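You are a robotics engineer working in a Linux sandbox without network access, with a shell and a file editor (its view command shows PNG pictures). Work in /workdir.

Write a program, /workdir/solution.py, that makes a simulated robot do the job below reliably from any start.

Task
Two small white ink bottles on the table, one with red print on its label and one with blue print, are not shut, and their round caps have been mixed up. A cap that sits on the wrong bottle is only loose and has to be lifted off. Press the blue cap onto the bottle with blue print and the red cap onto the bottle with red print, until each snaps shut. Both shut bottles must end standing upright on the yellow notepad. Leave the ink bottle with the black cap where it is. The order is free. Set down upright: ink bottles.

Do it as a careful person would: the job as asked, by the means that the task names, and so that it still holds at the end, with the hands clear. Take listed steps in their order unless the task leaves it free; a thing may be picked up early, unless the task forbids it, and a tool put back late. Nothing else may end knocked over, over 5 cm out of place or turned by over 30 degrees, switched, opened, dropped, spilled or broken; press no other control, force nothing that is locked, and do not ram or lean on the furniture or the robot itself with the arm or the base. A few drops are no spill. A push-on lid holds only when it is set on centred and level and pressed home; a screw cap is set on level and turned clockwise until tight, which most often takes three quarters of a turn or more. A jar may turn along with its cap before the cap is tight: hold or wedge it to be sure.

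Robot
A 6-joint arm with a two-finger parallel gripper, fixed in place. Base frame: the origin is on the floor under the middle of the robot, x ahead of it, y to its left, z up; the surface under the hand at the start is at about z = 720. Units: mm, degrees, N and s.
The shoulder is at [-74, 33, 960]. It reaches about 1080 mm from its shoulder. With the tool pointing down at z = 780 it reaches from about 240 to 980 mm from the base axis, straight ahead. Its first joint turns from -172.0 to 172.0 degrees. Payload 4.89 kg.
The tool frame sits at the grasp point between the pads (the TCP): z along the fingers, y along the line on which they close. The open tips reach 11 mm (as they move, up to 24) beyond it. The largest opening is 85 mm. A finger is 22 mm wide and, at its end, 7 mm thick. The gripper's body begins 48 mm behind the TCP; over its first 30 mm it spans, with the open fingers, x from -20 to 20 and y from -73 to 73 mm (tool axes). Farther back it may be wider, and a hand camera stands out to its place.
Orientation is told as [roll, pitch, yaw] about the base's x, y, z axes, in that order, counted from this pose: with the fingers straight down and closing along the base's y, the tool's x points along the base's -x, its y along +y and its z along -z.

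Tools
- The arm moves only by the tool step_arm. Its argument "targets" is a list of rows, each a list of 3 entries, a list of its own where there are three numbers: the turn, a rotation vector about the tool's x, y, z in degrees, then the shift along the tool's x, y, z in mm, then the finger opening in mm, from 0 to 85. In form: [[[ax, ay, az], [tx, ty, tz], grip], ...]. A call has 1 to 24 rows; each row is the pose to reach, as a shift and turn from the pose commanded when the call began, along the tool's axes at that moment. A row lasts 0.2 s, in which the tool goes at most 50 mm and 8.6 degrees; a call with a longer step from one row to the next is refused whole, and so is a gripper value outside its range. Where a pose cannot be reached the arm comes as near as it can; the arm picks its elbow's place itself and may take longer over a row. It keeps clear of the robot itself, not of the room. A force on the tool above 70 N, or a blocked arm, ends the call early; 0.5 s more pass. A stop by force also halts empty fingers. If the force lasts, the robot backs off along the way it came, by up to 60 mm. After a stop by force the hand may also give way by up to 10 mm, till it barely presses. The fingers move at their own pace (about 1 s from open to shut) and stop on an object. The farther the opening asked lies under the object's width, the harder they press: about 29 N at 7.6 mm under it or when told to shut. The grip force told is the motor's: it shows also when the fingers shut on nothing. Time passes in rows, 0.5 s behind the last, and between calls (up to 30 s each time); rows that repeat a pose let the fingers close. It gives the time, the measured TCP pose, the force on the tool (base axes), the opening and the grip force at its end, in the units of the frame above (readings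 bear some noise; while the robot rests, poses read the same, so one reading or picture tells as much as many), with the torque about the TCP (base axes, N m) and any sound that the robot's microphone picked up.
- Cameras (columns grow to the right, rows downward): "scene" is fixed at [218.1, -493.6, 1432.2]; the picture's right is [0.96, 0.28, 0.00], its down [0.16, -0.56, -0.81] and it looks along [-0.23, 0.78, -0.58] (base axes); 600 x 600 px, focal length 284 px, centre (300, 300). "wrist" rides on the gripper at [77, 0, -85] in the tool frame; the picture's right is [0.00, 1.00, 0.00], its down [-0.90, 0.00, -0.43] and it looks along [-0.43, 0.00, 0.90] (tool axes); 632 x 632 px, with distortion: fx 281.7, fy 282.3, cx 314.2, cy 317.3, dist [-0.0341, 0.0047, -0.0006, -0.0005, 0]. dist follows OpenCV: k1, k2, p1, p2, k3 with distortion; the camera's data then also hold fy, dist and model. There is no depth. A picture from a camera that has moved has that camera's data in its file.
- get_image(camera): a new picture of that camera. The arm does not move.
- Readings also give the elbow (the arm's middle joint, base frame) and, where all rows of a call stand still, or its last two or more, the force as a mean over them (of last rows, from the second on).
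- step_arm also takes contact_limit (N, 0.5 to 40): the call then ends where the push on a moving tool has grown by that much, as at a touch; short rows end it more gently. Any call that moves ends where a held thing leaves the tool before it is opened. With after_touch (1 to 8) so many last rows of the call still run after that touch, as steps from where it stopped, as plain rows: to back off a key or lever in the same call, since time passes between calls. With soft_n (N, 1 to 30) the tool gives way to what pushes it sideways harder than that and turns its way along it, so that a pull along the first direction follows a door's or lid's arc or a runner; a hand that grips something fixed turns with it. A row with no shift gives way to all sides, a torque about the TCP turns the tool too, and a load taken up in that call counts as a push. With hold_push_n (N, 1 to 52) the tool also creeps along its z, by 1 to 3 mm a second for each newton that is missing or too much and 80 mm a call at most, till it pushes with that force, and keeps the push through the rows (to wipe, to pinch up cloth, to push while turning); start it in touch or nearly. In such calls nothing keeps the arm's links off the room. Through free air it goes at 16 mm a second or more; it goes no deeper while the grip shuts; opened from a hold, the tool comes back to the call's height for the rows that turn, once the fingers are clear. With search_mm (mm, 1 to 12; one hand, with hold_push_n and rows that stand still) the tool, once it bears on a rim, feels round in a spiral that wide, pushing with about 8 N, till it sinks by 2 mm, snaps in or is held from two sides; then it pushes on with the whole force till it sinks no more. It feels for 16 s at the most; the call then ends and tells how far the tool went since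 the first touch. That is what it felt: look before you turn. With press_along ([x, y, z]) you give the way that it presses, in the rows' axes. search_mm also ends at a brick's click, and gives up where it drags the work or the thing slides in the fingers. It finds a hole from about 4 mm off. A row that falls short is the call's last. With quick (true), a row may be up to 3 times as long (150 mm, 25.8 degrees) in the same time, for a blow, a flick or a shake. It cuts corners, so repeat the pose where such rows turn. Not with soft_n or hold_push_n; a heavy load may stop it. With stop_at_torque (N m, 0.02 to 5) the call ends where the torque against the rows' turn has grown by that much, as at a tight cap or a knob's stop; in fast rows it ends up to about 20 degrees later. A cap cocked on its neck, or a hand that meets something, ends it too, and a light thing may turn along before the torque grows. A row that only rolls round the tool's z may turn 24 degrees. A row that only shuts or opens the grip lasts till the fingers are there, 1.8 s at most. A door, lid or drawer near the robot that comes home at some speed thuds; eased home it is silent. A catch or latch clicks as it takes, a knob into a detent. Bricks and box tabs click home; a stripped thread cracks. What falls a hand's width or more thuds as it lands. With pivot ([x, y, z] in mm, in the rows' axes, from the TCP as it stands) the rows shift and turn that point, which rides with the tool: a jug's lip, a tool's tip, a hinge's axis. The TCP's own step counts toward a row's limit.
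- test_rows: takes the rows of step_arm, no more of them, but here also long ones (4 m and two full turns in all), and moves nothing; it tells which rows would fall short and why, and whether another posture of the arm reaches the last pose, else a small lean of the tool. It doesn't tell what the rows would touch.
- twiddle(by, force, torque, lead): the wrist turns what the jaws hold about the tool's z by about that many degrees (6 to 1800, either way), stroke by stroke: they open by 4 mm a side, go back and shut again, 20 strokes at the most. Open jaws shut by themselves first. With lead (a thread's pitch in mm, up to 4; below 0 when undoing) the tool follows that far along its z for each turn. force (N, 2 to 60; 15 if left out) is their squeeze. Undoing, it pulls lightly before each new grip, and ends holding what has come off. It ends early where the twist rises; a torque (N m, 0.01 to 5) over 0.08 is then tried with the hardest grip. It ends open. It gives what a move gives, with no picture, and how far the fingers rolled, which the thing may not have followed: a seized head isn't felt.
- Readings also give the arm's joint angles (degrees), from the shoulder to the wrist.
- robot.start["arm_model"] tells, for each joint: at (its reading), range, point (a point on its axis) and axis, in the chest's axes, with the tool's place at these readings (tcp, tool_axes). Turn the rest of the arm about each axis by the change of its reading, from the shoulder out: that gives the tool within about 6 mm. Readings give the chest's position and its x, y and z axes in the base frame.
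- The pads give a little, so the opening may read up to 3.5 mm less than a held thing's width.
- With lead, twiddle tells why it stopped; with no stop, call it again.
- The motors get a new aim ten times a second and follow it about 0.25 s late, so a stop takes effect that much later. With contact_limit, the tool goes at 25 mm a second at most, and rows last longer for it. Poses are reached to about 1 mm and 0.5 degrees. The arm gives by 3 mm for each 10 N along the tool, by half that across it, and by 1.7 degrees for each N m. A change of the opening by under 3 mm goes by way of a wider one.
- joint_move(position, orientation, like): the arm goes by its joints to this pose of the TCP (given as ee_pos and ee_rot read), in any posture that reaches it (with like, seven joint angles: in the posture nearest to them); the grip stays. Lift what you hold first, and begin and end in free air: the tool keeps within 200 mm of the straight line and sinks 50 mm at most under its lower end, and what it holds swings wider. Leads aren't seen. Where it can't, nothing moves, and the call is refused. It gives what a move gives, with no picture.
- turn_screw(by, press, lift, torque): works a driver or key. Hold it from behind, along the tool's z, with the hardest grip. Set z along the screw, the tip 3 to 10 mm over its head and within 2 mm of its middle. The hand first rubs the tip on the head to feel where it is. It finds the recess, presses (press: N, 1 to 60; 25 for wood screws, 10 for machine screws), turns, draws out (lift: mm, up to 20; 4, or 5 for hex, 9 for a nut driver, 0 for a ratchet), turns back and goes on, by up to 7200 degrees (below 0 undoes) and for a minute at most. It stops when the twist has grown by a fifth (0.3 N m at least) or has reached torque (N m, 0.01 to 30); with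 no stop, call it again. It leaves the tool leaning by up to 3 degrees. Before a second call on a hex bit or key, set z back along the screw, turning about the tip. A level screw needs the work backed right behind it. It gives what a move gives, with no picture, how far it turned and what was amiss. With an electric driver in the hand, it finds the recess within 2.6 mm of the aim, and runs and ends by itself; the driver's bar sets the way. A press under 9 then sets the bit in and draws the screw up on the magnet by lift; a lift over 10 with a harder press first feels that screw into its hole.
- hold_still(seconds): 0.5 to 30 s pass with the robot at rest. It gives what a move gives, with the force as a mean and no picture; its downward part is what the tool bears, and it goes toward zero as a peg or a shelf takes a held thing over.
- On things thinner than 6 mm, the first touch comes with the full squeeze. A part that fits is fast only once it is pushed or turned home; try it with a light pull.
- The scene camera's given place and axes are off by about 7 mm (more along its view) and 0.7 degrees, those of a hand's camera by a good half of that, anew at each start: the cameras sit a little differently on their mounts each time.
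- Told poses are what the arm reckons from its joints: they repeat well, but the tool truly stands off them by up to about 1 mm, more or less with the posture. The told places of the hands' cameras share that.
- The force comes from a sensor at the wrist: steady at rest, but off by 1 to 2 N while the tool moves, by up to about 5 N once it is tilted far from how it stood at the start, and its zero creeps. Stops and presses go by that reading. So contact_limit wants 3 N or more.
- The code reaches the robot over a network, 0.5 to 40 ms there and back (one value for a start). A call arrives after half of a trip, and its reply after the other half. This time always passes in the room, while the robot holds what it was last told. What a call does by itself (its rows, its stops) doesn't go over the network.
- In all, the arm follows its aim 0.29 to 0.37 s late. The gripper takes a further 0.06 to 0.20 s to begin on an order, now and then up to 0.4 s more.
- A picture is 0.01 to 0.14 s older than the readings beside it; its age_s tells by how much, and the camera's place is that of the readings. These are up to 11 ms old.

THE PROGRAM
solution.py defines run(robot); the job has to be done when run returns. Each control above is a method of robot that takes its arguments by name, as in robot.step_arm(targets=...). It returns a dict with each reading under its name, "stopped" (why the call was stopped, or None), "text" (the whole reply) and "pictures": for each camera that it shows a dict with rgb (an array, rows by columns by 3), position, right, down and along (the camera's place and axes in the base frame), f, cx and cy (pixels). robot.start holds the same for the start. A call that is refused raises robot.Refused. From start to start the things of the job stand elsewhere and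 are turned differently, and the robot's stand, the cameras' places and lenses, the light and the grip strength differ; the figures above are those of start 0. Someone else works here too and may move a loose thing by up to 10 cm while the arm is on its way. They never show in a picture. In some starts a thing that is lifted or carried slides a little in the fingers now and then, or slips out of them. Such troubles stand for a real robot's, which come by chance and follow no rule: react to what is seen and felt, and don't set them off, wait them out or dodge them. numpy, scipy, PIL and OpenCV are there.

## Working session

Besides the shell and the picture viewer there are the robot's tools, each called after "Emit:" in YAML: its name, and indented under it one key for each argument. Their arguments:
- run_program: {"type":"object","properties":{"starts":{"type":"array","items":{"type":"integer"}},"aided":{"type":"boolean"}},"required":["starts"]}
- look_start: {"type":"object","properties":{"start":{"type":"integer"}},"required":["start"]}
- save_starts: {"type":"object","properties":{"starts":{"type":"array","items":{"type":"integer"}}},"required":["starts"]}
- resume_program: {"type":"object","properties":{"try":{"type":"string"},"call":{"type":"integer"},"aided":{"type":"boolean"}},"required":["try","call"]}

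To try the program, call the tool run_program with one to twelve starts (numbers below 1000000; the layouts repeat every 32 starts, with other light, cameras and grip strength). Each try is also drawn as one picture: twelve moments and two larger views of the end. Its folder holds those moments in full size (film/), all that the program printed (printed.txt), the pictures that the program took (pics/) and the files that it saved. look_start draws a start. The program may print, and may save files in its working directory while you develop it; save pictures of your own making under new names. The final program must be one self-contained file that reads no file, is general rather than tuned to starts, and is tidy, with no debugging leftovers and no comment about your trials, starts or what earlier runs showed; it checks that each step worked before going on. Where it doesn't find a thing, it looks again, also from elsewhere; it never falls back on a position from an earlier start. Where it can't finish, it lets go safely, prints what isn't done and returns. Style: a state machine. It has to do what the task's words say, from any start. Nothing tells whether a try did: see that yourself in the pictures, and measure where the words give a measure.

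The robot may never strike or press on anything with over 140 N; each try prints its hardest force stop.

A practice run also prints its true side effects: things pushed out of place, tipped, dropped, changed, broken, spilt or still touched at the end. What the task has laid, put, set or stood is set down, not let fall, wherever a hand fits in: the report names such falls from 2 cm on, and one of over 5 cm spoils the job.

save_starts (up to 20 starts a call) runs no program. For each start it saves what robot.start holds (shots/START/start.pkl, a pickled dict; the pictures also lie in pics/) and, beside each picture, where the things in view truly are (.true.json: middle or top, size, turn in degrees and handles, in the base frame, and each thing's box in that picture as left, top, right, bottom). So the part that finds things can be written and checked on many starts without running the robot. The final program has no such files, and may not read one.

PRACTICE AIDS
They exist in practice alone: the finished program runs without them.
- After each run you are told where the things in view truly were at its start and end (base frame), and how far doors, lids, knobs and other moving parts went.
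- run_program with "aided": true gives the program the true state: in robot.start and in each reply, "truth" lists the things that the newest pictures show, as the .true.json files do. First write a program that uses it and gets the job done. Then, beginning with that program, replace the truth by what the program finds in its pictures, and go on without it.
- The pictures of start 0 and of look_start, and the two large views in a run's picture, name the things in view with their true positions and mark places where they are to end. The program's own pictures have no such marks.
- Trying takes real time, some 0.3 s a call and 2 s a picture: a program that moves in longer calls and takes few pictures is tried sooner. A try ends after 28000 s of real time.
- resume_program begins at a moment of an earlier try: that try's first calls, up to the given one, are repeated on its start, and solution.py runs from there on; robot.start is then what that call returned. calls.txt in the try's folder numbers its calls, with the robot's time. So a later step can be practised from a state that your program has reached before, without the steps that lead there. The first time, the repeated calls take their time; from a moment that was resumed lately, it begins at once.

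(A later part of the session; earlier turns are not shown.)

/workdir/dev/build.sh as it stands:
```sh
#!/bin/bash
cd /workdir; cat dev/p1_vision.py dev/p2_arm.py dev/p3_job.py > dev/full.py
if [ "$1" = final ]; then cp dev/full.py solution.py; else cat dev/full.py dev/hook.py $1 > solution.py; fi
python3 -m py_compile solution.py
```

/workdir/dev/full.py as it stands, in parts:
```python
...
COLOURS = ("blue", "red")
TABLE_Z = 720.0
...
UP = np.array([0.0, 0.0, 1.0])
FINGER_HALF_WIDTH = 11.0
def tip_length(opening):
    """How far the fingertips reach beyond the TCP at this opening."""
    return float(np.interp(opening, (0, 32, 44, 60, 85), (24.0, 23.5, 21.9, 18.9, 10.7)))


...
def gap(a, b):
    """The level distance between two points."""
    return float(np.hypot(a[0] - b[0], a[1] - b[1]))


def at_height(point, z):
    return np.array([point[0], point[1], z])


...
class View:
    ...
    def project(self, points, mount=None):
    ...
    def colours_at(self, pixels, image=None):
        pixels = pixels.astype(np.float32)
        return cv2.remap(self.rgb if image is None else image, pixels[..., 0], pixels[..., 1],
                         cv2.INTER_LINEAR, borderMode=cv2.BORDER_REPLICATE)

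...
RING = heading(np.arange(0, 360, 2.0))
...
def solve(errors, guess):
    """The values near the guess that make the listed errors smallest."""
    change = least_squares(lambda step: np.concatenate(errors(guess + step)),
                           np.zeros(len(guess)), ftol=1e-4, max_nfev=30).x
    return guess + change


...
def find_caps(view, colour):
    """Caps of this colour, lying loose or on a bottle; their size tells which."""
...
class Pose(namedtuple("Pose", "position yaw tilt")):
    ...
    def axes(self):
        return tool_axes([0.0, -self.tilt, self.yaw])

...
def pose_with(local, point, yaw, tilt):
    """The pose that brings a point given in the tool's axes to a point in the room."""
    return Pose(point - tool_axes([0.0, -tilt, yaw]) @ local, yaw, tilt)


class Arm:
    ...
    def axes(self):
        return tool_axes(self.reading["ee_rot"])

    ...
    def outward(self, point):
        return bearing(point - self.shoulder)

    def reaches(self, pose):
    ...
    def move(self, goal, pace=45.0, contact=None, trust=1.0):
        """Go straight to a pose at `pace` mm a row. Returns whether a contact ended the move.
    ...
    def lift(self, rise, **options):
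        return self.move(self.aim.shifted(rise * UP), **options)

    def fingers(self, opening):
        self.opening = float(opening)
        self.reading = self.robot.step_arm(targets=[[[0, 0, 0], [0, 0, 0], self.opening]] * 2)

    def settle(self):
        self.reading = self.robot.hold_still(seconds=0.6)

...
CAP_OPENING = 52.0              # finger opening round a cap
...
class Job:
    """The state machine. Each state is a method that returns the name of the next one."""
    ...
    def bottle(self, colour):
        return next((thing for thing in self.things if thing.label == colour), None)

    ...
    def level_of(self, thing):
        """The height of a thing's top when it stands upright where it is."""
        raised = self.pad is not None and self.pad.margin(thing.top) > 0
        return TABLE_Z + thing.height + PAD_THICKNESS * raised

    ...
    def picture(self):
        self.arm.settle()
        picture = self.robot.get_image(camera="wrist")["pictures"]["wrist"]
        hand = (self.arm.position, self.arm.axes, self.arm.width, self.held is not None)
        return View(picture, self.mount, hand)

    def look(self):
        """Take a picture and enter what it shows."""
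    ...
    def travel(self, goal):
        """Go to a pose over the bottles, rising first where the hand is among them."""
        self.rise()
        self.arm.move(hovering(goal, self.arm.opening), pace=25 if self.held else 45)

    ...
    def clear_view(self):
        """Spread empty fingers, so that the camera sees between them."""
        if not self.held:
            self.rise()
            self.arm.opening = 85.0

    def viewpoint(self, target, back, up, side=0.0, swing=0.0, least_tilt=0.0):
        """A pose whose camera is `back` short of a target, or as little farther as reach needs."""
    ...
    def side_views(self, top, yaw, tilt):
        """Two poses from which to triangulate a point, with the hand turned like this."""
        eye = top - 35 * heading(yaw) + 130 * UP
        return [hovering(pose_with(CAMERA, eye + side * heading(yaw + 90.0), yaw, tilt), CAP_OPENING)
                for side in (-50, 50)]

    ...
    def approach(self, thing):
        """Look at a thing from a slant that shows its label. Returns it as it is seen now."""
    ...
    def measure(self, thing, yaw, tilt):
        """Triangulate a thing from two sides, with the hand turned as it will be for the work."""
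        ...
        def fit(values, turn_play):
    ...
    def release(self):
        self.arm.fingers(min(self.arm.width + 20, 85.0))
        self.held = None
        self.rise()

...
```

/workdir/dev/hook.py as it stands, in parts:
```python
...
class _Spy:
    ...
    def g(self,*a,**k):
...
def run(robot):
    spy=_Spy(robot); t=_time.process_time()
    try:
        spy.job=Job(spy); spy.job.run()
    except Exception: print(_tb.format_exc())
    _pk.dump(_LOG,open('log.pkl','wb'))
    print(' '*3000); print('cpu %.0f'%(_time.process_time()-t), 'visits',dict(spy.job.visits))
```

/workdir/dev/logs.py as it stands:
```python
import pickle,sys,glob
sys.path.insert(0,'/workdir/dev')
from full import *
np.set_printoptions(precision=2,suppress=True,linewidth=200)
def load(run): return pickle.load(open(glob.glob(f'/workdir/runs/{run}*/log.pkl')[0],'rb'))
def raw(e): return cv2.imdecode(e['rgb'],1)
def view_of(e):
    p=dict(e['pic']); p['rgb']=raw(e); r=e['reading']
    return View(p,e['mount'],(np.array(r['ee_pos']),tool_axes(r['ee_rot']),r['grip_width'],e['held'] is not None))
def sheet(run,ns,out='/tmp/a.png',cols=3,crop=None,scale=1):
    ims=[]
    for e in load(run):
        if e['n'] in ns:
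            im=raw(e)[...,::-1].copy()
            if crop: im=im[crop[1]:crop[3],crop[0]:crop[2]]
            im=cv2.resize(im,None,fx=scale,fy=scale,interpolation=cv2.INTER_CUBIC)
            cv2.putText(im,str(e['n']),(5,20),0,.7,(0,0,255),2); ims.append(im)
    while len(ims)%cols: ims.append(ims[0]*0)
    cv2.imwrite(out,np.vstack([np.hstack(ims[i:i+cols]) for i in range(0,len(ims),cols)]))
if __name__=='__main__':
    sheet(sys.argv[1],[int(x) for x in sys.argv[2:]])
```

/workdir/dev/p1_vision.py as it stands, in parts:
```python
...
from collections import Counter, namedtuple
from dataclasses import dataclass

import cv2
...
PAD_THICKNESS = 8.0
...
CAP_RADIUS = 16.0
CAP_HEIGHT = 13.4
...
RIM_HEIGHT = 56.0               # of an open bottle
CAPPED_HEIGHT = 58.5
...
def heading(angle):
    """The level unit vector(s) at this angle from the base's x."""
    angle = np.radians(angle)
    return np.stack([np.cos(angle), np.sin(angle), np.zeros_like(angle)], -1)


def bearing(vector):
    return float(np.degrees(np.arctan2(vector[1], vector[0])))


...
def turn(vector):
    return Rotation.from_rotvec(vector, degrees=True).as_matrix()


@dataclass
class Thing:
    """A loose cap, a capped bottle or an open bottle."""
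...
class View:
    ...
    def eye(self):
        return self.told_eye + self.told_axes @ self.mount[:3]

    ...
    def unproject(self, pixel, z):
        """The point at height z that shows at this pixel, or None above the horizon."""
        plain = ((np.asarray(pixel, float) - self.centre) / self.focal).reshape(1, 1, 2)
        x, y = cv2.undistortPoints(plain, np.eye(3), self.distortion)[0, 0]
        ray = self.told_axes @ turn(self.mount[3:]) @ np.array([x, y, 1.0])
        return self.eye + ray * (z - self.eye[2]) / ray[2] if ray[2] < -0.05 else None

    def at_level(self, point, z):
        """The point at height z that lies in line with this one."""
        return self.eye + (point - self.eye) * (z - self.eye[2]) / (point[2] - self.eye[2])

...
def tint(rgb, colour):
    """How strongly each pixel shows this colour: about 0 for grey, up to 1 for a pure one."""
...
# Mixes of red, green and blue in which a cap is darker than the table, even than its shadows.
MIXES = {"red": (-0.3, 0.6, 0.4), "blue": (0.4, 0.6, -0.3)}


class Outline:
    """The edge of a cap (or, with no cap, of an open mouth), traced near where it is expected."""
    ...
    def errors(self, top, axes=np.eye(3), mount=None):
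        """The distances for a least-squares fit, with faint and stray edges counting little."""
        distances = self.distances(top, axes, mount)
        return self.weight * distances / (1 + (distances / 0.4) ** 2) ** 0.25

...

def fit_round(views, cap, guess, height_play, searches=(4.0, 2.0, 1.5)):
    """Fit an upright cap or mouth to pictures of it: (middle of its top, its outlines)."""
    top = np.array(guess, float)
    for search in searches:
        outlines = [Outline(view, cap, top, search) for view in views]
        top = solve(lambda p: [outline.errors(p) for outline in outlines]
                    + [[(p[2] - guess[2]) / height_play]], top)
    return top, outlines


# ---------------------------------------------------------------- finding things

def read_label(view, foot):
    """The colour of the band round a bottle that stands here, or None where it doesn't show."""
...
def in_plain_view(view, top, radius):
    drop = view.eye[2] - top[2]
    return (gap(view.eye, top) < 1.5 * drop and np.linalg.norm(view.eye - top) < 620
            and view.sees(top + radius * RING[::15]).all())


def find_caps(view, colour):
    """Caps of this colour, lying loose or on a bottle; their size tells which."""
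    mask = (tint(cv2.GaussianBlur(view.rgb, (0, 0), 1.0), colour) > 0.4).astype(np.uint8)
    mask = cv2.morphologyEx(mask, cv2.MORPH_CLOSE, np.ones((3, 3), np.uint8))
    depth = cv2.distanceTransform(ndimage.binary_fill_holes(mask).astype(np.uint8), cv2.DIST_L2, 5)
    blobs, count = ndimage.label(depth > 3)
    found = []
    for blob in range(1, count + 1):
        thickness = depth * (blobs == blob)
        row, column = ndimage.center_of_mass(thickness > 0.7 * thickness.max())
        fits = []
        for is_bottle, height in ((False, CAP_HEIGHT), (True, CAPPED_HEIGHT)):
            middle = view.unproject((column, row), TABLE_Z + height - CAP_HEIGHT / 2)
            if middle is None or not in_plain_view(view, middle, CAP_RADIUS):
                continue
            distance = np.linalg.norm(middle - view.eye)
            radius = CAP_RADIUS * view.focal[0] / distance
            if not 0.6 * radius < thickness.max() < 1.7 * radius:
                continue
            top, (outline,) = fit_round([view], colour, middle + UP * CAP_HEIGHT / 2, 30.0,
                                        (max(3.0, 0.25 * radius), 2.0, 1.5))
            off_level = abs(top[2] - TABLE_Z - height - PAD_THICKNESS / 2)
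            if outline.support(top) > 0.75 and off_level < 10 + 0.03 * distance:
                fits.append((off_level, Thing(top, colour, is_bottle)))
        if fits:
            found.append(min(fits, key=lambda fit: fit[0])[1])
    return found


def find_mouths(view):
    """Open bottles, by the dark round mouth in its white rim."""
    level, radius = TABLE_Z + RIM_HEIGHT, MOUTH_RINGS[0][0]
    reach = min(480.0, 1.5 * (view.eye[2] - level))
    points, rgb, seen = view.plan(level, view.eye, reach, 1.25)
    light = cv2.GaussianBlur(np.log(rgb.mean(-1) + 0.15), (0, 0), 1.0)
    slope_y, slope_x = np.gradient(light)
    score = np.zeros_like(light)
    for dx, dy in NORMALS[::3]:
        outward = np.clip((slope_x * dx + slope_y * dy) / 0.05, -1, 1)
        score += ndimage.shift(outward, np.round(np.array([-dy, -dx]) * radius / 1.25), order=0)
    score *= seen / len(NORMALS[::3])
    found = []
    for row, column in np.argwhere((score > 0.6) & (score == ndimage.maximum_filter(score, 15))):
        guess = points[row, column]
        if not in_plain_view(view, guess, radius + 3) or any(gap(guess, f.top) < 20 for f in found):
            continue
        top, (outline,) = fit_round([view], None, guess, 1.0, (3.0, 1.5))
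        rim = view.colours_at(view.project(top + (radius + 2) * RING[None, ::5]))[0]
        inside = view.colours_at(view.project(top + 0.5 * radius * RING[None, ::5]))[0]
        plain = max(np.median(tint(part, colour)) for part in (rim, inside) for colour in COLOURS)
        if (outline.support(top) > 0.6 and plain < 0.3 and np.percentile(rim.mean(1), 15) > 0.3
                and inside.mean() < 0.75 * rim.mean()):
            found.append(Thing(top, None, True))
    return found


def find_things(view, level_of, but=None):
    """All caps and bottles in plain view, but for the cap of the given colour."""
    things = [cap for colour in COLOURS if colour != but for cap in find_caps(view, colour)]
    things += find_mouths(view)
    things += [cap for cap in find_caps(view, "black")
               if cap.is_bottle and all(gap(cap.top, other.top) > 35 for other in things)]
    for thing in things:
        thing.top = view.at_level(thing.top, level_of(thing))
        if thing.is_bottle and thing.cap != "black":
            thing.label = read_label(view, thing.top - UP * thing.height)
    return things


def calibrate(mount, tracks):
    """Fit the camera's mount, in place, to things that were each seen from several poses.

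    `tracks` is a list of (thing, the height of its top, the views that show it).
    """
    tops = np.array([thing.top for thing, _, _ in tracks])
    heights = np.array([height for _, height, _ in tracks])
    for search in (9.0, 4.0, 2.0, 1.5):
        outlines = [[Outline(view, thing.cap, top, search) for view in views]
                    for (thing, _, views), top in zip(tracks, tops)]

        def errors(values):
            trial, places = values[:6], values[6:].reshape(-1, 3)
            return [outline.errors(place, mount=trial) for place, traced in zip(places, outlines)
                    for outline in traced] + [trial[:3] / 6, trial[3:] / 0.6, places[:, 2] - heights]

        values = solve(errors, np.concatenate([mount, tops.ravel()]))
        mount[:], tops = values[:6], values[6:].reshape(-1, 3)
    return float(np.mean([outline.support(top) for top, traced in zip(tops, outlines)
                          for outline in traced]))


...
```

View /tmp/a.png

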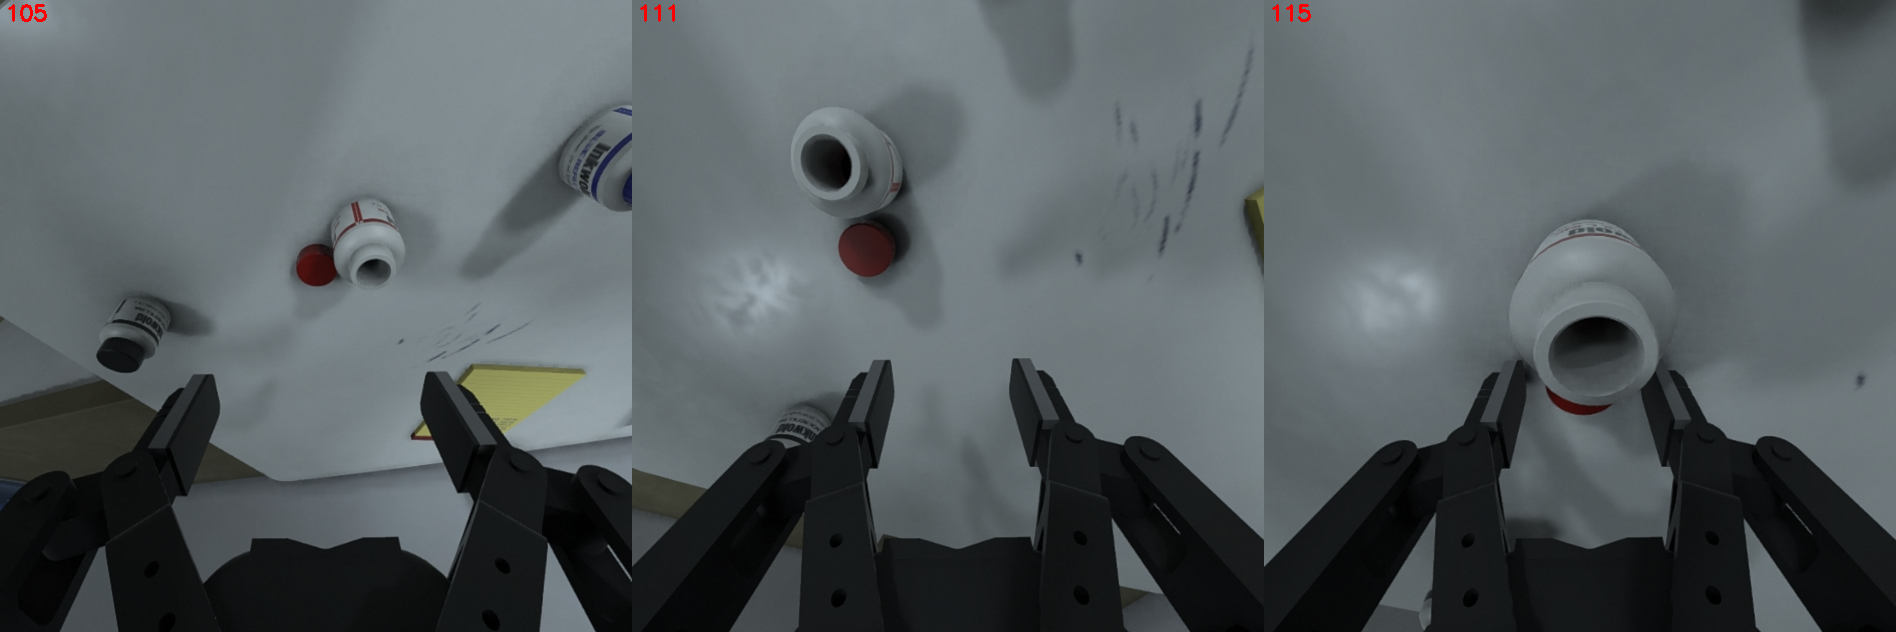

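```bash
cd /workdir && cat > dev/x_flip.py <<'E'

def turning_grip(depths):
    t = np.radians((-50.0, 36.0))
    x, beyond = np.linalg.solve(np.column_stack([-np.sin(t), np.cos(t)]), np.array(depths) - FINGER_HALF_WIDTH*np.abs(np.sin(t)))
    return np.array([x, 0, tip_length(32) - beyond])
def _true_cap(job,near):
    tr=job.robot.last.get('truth') or []
    job.arm.settle(); r=job.robot.get_image(camera='wrist')
    c=[x for x in r['truth'] if x['name']=='refill pot cap']
    x=min(c,key=lambda x:gap(x['centre'],near)); print('TRUE',x); return np.array(x['centre'],float)
def _quarter(job,mid,yaw,flat):
    local=turning_grip((4.9,13.5) if flat else (13.5,4.9))
    job.arm.opening=CAP_OPENING
    goal=pose_with(local,mid,yaw,-50.0)
    print('reach',job.arm.reaches(goal),job.arm.reaches(pose_with(local,mid,yaw,36.0)))
    job.travel(goal)
    print('touch',job.arm.move(goal,pace=4,contact=5.0,trust=.5))
    job.picture()
    job.arm.fingers(0)
    job.arm.lift(25,pace=4)
    job.arm.move(pose_with(local,at_height(mid,TABLE_Z+32),yaw,36.0),pace=10)
    job.picture()
    end=at_height(mid,TABLE_Z+(16 if flat else 6.7))
    print('touch',job.arm.move(pose_with(local,end-6*UP,yaw,36.0),pace=1.5,contact=3.0), job.arm.position+job.arm.axes@local)
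    job.release()
    return end
def _looks(job,mid):
    job.clear_view()
    for sw in (0,-70,70):
        job.travel(job.viewpoint(mid,110,170,swing=sw)); job.look()
    for p in job.side_views(mid,job.arm.outward(mid),0.0):
        job.travel(p); job.look()
    return _true_cap(job,mid)
def _exp(self):
    cap=self.approach(self.cap('red')); yaw=self.arm.outward(cap.top)+YAW
    self.measure(cap,yaw,0.0)
    mid=cap.top-6.7*UP
    mid=_quarter(self,mid,yaw,True); t=_looks(self,mid); mid[:2]=t[:2]
    print('MARK wheel',self.robot.n)
    mid=_quarter(self,mid,yaw,False); _looks(self,mid)
    print('MARK upside',self.robot.n)
    return 'end'
YAW=0
Job.plan=_exp
E
sed -i "s/print(' '\*3000); print('cpu/print(' '*1900); print('cpu/" dev/hook.py; dev/build.sh dev/x_flip.py
```

```text
(no output)
```

Emit:
run_program:
  starts: [32]
  aided: true

```text
start 32: the program ran to its end; ended at 140 s after 97 calls; force stops 0; side effects: refill red/cap tipped; picture: runs/012_start32/film.png
truly, at the start (base frame, mm): ink refill pot middle [137.0, 565.0, 748.0], turned -46.0 degrees; ink refill pot middle [200.0, 480.0, 748.0], turned 0.0 degrees; test log pad middle [198.0, 796.0, 724.0], turned -79.0 degrees; refill pot cap middle [200.0, 480.0, 772.0], turned 0.0 degrees; refill pot cap middle [410.0, 490.0, 772.0], turned 0.0 degrees; refill pot cap middle [300.0, 670.0, 727.0], turned 0.0 degrees; ink refill pot middle [410.0, 490.0, 748.0], turned 0.0 degrees
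truly, at the end (base frame, mm): ink refill pot middle [137.0, 565.0, 748.0], turned -46.0 degrees; ink refill pot middle [200.0, 480.0, 748.0], turned 0.0 degrees; test log pad middle [198.0, 796.0, 724.0], turned -79.0 degrees; refill pot cap middle [297.0, 663.0, 727.0], turned -38.0 degrees; refill pot cap middle [200.0, 480.0, 772.0], turned 0.0 degrees; refill pot cap middle [410.0, 490.0, 772.0], turned 0.0 degrees; ink refill pot middle [410.0, 490.0, 748.0], turned 0.0 degrees; pen cup middle [71.0, 1019.0, 773.0], turned 0.0 degrees
] f[0.7, -0.5, -0.5] g84.8/0 ['mean force: [0.04, -0.37, -0.51]']
  #94 138.7 p[264.5, 723.5, 818.8] r[0.2, 0.1, 70.4] f[0.3, -0.9, -0.4] g84.8/0 ['mean force: [0.4, -0.49, -0.46]']
  #95 picture
     saw [('red', '-', None, [297.4, 663.8, 733.4])]
  #96 140.2 p[264.5, 723.5, 818.8] r[0.2, 0.1, 70.4] f[0.4, -0.7, -0.5] g84.8/0 ['mean force: [0.22, -0.54, -0.45]']
  #97 picture
TRUE {'name': 'refill pot cap', 'centre': [297.0, 663.0, 727.0], 'size': [32.0, 32.0, 13.0], 'yaw': -38.0, 'tilt': 180, 'foot_top_z': [720.0, 733.0]}
MARK upside 97
                                                                                                                                                                                                                                                                                                                                                                                                                                                                                                                                                                                                                                                                                                                                                                                                                                                                                                                                                                                                                                                                                                                                                                                                                                                                                                                                                       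                                                                                                                                                                                                                                                                                                                                                                                                                                                                                                                                                                                                                     
cpu 9 visits {'survey': 1, 'calibrate': 1, 'plan': 1}
```

```bash
cd /workdir && sed -n '/STATE plan/,$p' runs/012_start32/printed.txt | grep -v -E "mean force.*\]$" | cut -c1-170; cd dev; python3 - <<'E'
from logs import *
L=load('012_start32'); ims=[]
for e in L:
    if e['n']>38:
        v=view_of(e); c=min([t for t in e['truth'] if t['name']=='refill pot cap'] or [dict(centre=[300,670,730])],key=lambda t:gap(t['centre'],(300,670)))
        p=v.project(np.array(c['centre'],float)).astype(int); im=raw(e)[...,::-1]
        im=cv2.copyMakeBorder(im,60,60,60,60,0)[p[1]:p[1]+120,p[0]:p[0]+120]
        im=cv2.resize(im,None,fx=2.2,fy=2.2,interpolation=cv2.INTER_CUBIC); cv2.putText(im,str(e['n']),(4,16),0,.6,(0,255,255),2); ims.append(im)
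while len(ims)%6: ims.append(ims[0]*0)
cv2.imwrite('/tmp/a.png',np.vstack([np.hstack(ims[i:i+6]) for i in range(0,len(ims),6)]))
E
```

```text
(no output)
```

View /tmp/a.png

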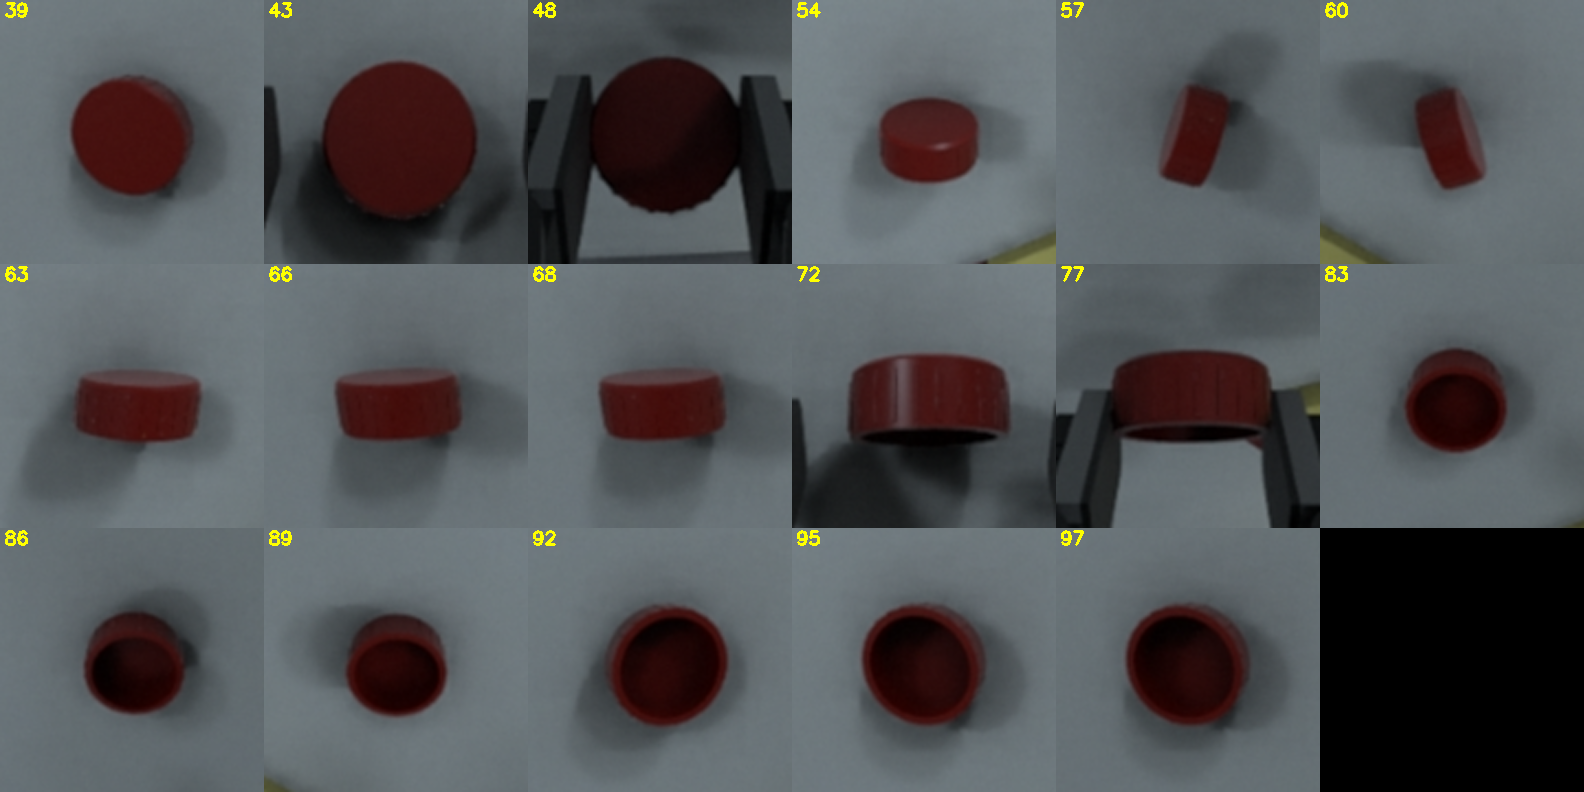

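```bash
cd /workdir/dev && cat > t_hollow.py <<'E'
from logs import *
def feat(v,top,col):
    i={'red':0,'blue':2}[col]
    def ring(r): return v.colours_at(v.project(top+r*RING[None,::5]))[0]
    amp=lambda c:c[:,i]-c[:,1]
    inner=ring(10.5); rims=[ring(r) for r in(13.5,14.2,14.9)]
    a=np.median(amp(inner)/np.maximum(np.max([amp(r) for r in rims],0),.02))
    b=np.median(inner[:,i]/np.maximum(ring(14.4)[:,i],.02))
    return a,b,np.median(amp(inner))
out=[]
for run in sys.argv[1:]:
    for e in load(run)[:60]:
        if not e['mount'].any(): continue
        v=view_of(e)
        for col in COLOURS:
            if e['held'] and e['held']['colour']==col: continue
            for t in find_caps(v,col):
                c=[x for x in e['truth'] if x['name']=='refill pot cap' and gap(x['centre'],t.top)<15]
                if c: out.append((c[0]['tilt']>90,np.linalg.norm(v.eye-t.top)>260,col,*feat(v,t.top,col)))
for up in (False,True):
  for far in (False,True):
    for col in COLOURS:
        a=np.array([o[3:] for o in out if o[:3]==(up,far,col)])
        if len(a): print(up,far,col,len(a),np.percentile(a,[0,2,50,98,100],axis=0).T.round(2).tolist())
E
python3 t_hollow.py 012_start32 011_start33 011_start34 011_start45 011_start47 010_start4 010_start6 010_start7 010_start13; python3 logs.py 011_start33 $(python3 -c "
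from logs import *
L=load('011_start33'); print(L[0]['n'],L[1]['n'],L[-1]['n'])")
```

```text
False False blue 102 [[0.98, 0.99, 1.01, 1.07, 1.1], [1.01, 1.01, 1.05, 1.13, 1.18], [0.3, 0.33, 0.44, 0.49, 0.49]]
False False red 96 [[0.98, 0.99, 1.01, 1.06, 1.08], [0.99, 1.0, 1.04, 1.08, 1.09], [0.33, 0.35, 0.46, 0.51, 0.51]]
False True blue 25 [[1.01, 1.01, 1.05, 1.12, 1.12], [0.98, 1.0, 1.12, 1.15, 1.15], [0.4, 0.4, 0.43, 0.53, 0.54]]
False True red 44 [[1.0, 1.01, 1.08, 1.23, 1.23], [0.94, 0.95, 1.02, 1.11, 1.11], [0.36, 0.36, 0.43, 0.54, 0.55]]
True False red 6 [[0.53, 0.54, 0.59, 0.69, 0.69], [0.44, 0.45, 0.55, 0.58, 0.58], [0.21, 0.21, 0.22, 0.25, 0.25]]
```

View /tmp/a.png

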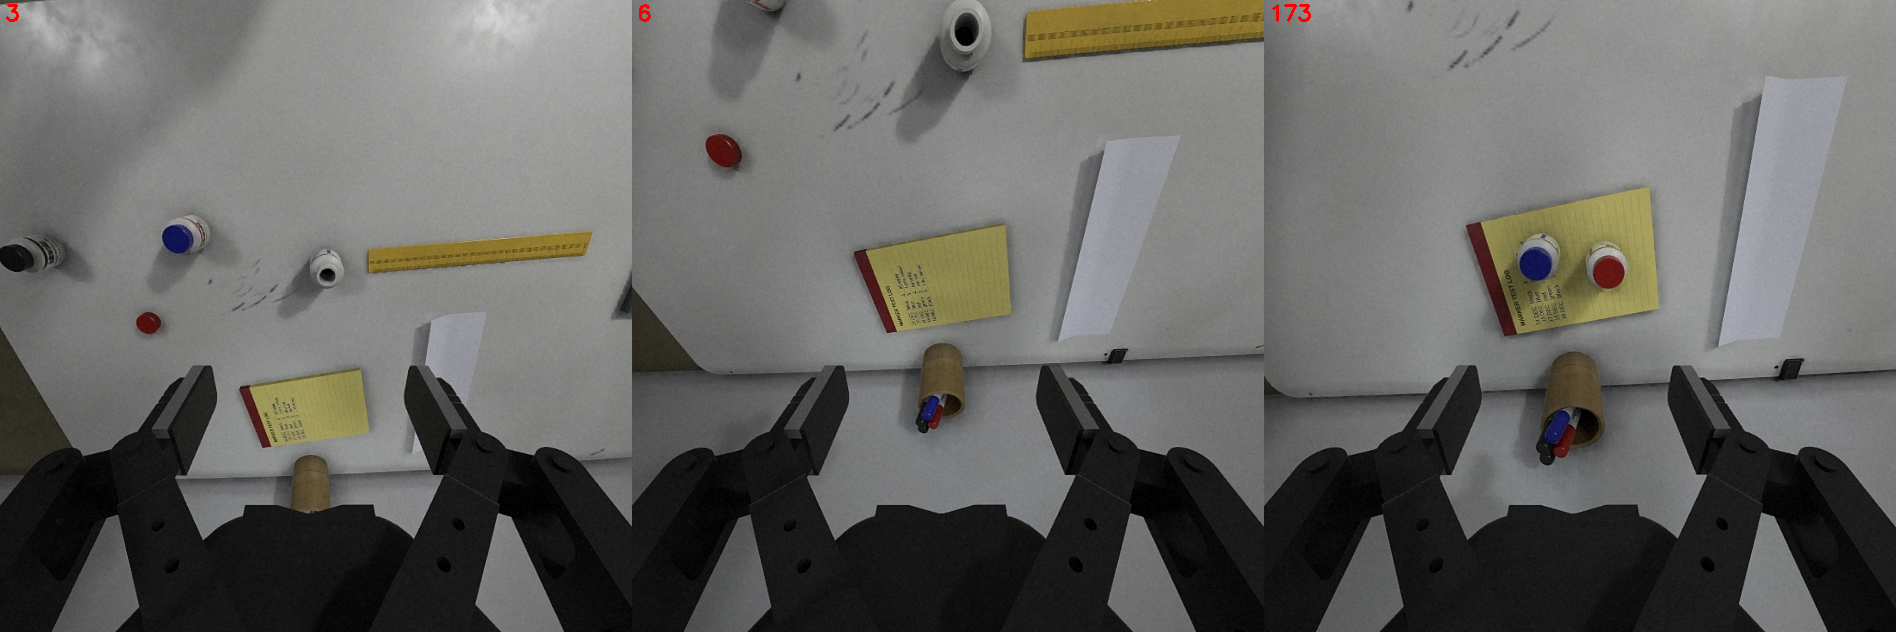

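```bash
cd /workdir && cp -r dev /tmp/dev_backup_011 && python3 - <<'E'
p='dev/p1_vision.py'; s=open(p).read()

s=s.replace("from dataclasses import dataclass\n","from dataclasses import dataclass, field, replace\n")

old=s[s.index('@dataclass\nclass Thing:'):s.index('@dataclass\nclass Pad:')]
new='''def axes_along(axis):
    """Some right-handed axes whose z is this unit vector."""
    across = np.cross(axis, np.eye(3)[np.argmin(np.abs(axis))])
    across /= np.linalg.norm(across)
    return np.column_stack([np.cross(across, axis), across, axis])


@dataclass
class Thing:
    """A loose cap, a capped bottle or an open bottle."""
    top: np.ndarray             # middle of the cap's closed face, or of the open mouth
    cap: str = None             # the cap's colour; None for an open bottle
    is_bottle: bool = False
    label: str = None           # the colour of a bottle's print, once it has been read
    axis: np.ndarray = field(default_factory=UP.copy)       # points out of the cap's closed face

    @property
    def middle(self):
        return self.top - self.axis * CAP_HEIGHT / 2

    @property
    def lean(self):
        """0 for an upright cap, 90 for one on its side, 180 for one upside down."""
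        return float(np.degrees(np.arccos(np.clip(self.axis[2], -1, 1))))

    @property
    def height(self):
        """Of `top`, over what the thing stands or lies on."""
        if self.is_bottle:
            return CAPPED_HEIGHT if self.cap else RIM_HEIGHT
        return CAP_RADIUS * np.hypot(*self.axis[:2]) + CAP_HEIGHT * max(self.axis[2], 0.0)

    def turned_over(self):
        return replace(self, top=self.top - self.axis * CAP_HEIGHT, axis=-self.axis)


'''
s=s.replace(old,new)

old=s[s.index('def fit_round('):s.index('# ---------------------------------------------------------------- finding things')]
new='''def fit_round(views, guess, height_play, searches, may_lean=False):
    """Fit a cap or mouth to pictures of it: (the thing, its least support in any of them)."""
    first_axes = axes_along(guess.axis)

    def placed(values):
        return values[:3], first_axes @ turn([*values[3:], 0]) if may_lean else first_axes

    values = np.append(guess.top, [0.0, 0.0] * may_lean)
    for search in searches:
        top, axes = placed(values)
        outlines = [Outline(view, guess.cap, top, search, axes) for view in views]
        values = solve(lambda trial: [outline.errors(*placed(trial)) for outline in outlines]
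                       + [[(trial[2] - guess.top[2]) / height_play], trial[3:] / 60], values)
    top, axes = placed(values)
    return (replace(guess, top=top, axis=axes[:, 2]),
            min(outline.support(top, axes) for outline in outlines))


def fit_tumbled(views, guess, search):
    """Like fit_round, for a cap that may lie any way."""
    sides = heading(np.arange(0, 360, 30.0))
    fits = [fit_round(views, replace(guess, top=guess.middle + axis * CAP_HEIGHT / 2, axis=axis),
                      20.0, (search, search / 2, 2.0, 1.5), may_lean=True)
            for axis in (guess.axis, *sides[:6], *(0.5 * sides[::3] + 0.866 * UP))]
    return max(fits, key=lambda fit: fit[1])


def right_way_round(view, cap):
    """The cap with its axis out of its closed face: the open one is darker inside than its rim."""
    if cap.axis @ (view.eye - cap.middle) < 0:
        cap = cap.turned_over()
    ring = RING[None, ::5] @ axes_along(cap.axis).T
    inside, rim = (view.colours_at(view.project(cap.top + radius * ring))[0, :, CHANNELS[cap.cap]]
                   for radius in (10.5, 14.4))
    facing = cap.axis @ (view.eye - cap.top) / np.linalg.norm(view.eye - cap.top)
    if facing < 0.5:
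        return cap if cap.axis[2] >= 0 else cap.turned_over()
    return cap.turned_over() if np.median(inside / np.maximum(rim, 0.02)) < 0.8 else cap


def screened(eye, point, things):
    """Whether a bottle stands in the way of a look at the cap round this point."""
    edge = point + CAP_RADIUS * RING[::15]
    for thing, below in itertools.product(things, (0, 14, 30)):
        z = thing.top[2] - below
        if thing.is_bottle and z > point[2]:
            passing = eye + (edge - eye) * (z - eye[2]) / (point[2] - eye[2])
            if np.min(np.hypot(*(passing - thing.top)[:, :2].T)) < CAP_RADIUS + 6 * (below > 0):
                return True
    return False


'''
s=s.replace(old,new)
s=s.replace('''MIXES = {"red": (-0.3, 0.6, 0.4), "blue": (0.4, 0.6, -0.3)}
''','''MIXES = {"red": (-0.3, 0.6, 0.4), "blue": (0.4, 0.6, -0.3)}
CHANNELS = {"red": 0, "blue": 2}
''')

old=s[s.index('def find_caps('):s.index('def find_mouths(')]
new='''def find_caps(view, colour, tumbled=False):
    """Caps of this colour, lying loose or on a bottle; their size tells which.

    Only level ones are looked for, unless they may have `tumbled`.
    """
    mask = (tint(cv2.GaussianBlur(view.rgb, (0, 0), 1.0), colour) > 0.4).astype(np.uint8)
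    mask = cv2.morphologyEx(mask, cv2.MORPH_CLOSE, np.ones((3, 3), np.uint8))
    depth = cv2.distanceTransform(ndimage.binary_fill_holes(mask).astype(np.uint8), cv2.DIST_L2, 5)
    blobs, count = ndimage.label(depth > 3)
    found = []
    for blob in range(1, count + 1):
        thickness = depth * (blobs == blob)
        row, column = ndimage.center_of_mass(thickness > 0.7 * thickness.max())
        fits = []
        for is_bottle, height in ((False, CAP_HEIGHT), (True, CAPPED_HEIGHT)):
            middle = view.unproject((column, row), TABLE_Z + height - CAP_HEIGHT / 2)
            if middle is None or not in_plain_view(view, middle, CAP_RADIUS):
                continue
            distance = np.linalg.norm(middle - view.eye)
            radius = CAP_RADIUS * view.focal[0] / distance
            if not (0.3 if tumbled else 0.6) * radius < thickness.max() < 1.7 * radius:
                continue
            guess = Thing(middle + UP * CAP_HEIGHT / 2, colour, is_bottle)
            search = max(3.0, 0.25 * radius)
            cap, support = (fit_tumbled([view], guess, search) if tumbled
                            else fit_round([view], guess, 30.0, (search, 2.0, 1.5)))
            off_level = abs(cap.top[2] - TABLE_Z - cap.height - PAD_THICKNESS / 2)
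            if support > 0.75 and off_level < 10 + 0.03 * distance:
                fits.append((off_level, cap))
        if fits:
            found.append(min(fits, key=lambda fit: fit[0])[1])
    return found


'''
s=s.replace(old,new)
s=s.replace('''        top, (outline,) = fit_round([view], None, guess, 1.0, (3.0, 1.5))
        rim = view.colours_at(view.project(top + (radius + 2) * RING[None, ::5]))[0]
        inside = view.colours_at(view.project(top + 0.5 * radius * RING[None, ::5]))[0]
''','''        bottle, support = fit_round([view], Thing(guess, None, True), 1.0, (3.0, 1.5))
        rim, inside = (view.colours_at(view.project(bottle.top + size * RING[None, ::5]))[0]
                       for size in (radius + 2, radius / 2))
''')
s=s.replace('''        if (outline.support(top) > 0.6 and plain < 0.3''','''        if (support > 0.6 and plain < 0.3''')
s=s.replace("            found.append(Thing(top, None, True))","            found.append(bottle)")

old=s[s.index('def find_things('):s.index('def calibrate(')]
new='''def find_things(view, level_of, colours, fallen):
    """The bottles and the caps of these colours in plain view.

    `fallen` gives, for each cap that may have tumbled, the place near which it should lie.
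    """
    things = []
    for colour in colours:
        caps = find_caps(view, colour)
        if colour in fallen and not caps:
            caps = [cap for cap in find_caps(view, colour, tumbled=True)
                    if gap(cap.top, fallen[colour]) < 400]
        things += [cap if cap.is_bottle else right_way_round(view, cap) for cap in caps]
    things += find_mouths(view)
    things += [cap for cap in find_caps(view, "black")
               if cap.is_bottle and all(gap(cap.top, other.top) > 35 for other in things)]
    for thing in things:
        thing.top = view.at_level(thing.top, level_of(thing))
        if thing.is_bottle and thing.cap != "black":
            thing.label = read_label(view, thing.top - UP * thing.height)
    return things


'''
s=s.replace(old,new)
open(p,'w').write(s)
E
dev/build.sh; cd dev; cat > t_tumble.py <<'E'
from logs import *
import time
run=sys.argv[1]; lo=int(sys.argv[2]); hi=int(sys.argv[3]); col=sys.argv[4]
for e in load(run):
    if lo<=e['n']<=hi and not e['held']:
        v=view_of(e); t=time.time()
        th=[x for x in find_things(v,lambda t:TABLE_Z+t.height,(col,),{col:v.eye}) if x.cap==col]
        tr=[(x['centre'],x['tilt']) for x in e['truth'] if x['name']=='refill pot cap' and (x['tilt']>3 or x['centre'][2]<750)]
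        print(e['n'],'%.1fs'%(time.time()-t),[(x.middle.round(1).tolist(),x.is_bottle,round(x.lean),round(bearing(x.axis))) for x in th],tr)
E
python3 t_tumble.py 012_start32 30 100 red
```

```text
30 0.4s [([300.9, 666.0, 726.7], False, 0, 0)] [([300.0, 670.0, 727.0], 0)]
33 0.2s [([299.9, 670.3, 726.7], False, 0, 0)] [([300.0, 670.0, 727.0], 0)]
36 0.2s [([300.0, 670.7, 726.7], False, 0, 0)] [([300.0, 670.0, 727.0], 0)]
39 0.2s [([300.2, 670.5, 726.7], False, 0, 0)] [([300.0, 670.0, 727.0], 0)]
43 0.3s [([300.3, 671.4, 726.7], False, 0, 0)] [([300.0, 670.0, 727.0], 0)]
48 0.1s [] [([300.0, 669.0, 750.0], 79)]
54 1.8s [([299.3, 672.4, 732.9], False, 25, 72)] [([298.0, 667.0, 736.0], 90)]
57 1.7s [([298.3, 668.6, 737.3], False, 73, 81)] [([298.0, 667.0, 736.0], 90)]
60 0.8s [([298.3, 668.9, 737.3], False, 70, 60)] [([298.0, 667.0, 736.0], 90)]
63 0.8s [([297.8, 669.1, 736.3], False, 87, 70)] [([298.0, 667.0, 736.0], 90)]
66 1.7s [([298.2, 668.9, 737.3], False, 69, 77)] [([298.0, 667.0, 736.0], 90)]
68 1.6s [([298.3, 668.9, 737.3], False, 69, 77)] [([298.0, 667.0, 736.0], 90)]
72 0.7s [] [([298.0, 667.0, 736.0], 90)]
77 0.1s [] [([296.0, 664.0, 752.0], 169)]
83 0.3s [([297.2, 664.6, 726.7], False, 180, -180)] [([297.0, 663.0, 727.0], 180)]
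86 0.3s [([297.9, 663.4, 726.7], False, 180, -180)] [([297.0, 663.0, 727.0], 180)]
89 0.2s [([295.8, 664.4, 726.7], False, 180, -180)] [([297.0, 663.0, 727.0], 180)]
92 0.2s [([296.4, 664.2, 726.7], False, 180, -180)] [([297.0, 663.0, 727.0], 180)]
95 0.3s [([297.3, 663.8, 726.7], False, 180, -180)] [([297.0, 663.0, 727.0], 180)]
97 0.2s [([297.3, 663.8, 726.7], False, 180, -180)] [([297.0, 663.0, 727.0], 180)]
```

```bash
cd /workdir/dev && cat > t_tumble2.py <<'E'
from logs import *
L={e['n']:e for e in load('012_start32')}
vs=[view_of(L[n]) for n in(63,66)]
for n in (54,57,60):
    v=view_of(L[n]); g=[x for x in find_things(v,lambda t:TABLE_Z+t.height,('red',),{'red':v.eye}) if x.cap=='red'][0]
    c,s=fit_tumbled(vs,g,7.0); print(n,c.middle,c.lean,bearing(c.axis),s, fit_round(vs,Thing(g.middle+6.7*UP,'red'),20,(7,3,1.5,1.5))[1])
    c=right_way_round(view_of(L[54]),c); print('  ',c.axis)
for run in sys.argv[1:]:
    for e in load(run):
        if not e['mount'].any(): continue
        v=view_of(e)
        for col in COLOURS:
            if e['held'] and e['held']['colour']==col: continue
            ups=find_caps(v,col)
            for t in find_caps(v,col,True):
                c=[x for x in e['truth'] if x['name']=='refill pot cap' and gap(x['centre'],t.top)<15]
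                if not c or not ups: print(run,e['n'],col,'real' if c else 'FALSE',t.top.round(),t.is_bottle,round(t.lean))
E
time python3 t_tumble2.py 011_start33 011_start47 010_start6
```

```text
54 [297.86 667.95 736.3 ] 89.68353805489735 -109.47771037593841 0.65 0.2
   [-0.33 -0.94  0.01]
57 [298.23 669.03 736.26] 86.7597000322369 70.67810465526937 0.6166666666666667 0.16666666666666666
   [0.33 0.94 0.06]
60 [298.11 668.77 736.26] 88.90297476433575 70.60903579466654 0.6666666666666666 0.16666666666666666
   [0.33 0.94 0.02]
011_start33 97 blue FALSE [ 37. 629. 744.] False 20
real	1m38.175s
user	1m37.582s
sys	0m0.192s
```

```bash
cd /workdir && sed -i 's/            min(outline.support(top, axes) for outline in outlines))/            min(outline.support(top, axes, 1.5 if may_lean else 0.9) for outline in outlines))/' dev/p1_vision.py && dev/build.sh && cd dev && python3 t_tumble2.py 011_start33 011_start34 010_start8; python3 logs.py 011_start33 97
```

```text
54 [297.86 667.95 736.3 ] 89.68353805489735 -109.47771037593841 0.9 0.2
   [-0.33 -0.94  0.01]
57 [298.22 669.02 736.25] 86.84688551519282 70.65074571321529 0.8166666666666667 0.16666666666666666
   [0.33 0.94 0.06]
60 [298.23 669.05 736.27] 86.5502031999366 70.7248072707956 0.8166666666666667 0.16666666666666666
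   [0.33 0.94 0.06]
011_start33 97 blue FALSE [ 37. 629. 744.] False 20
011_start33 140 blue FALSE [ 142. 1057.  788.] True 82
011_start33 173 blue FALSE [ 143. 1064.  780.] True 32
010_start8 94 red FALSE [231. 975. 770.] True 58
010_start8 115 red FALSE [228. 975. 771.] True 56
010_start8 139 red FALSE [231. 974. 772.] True 57
```

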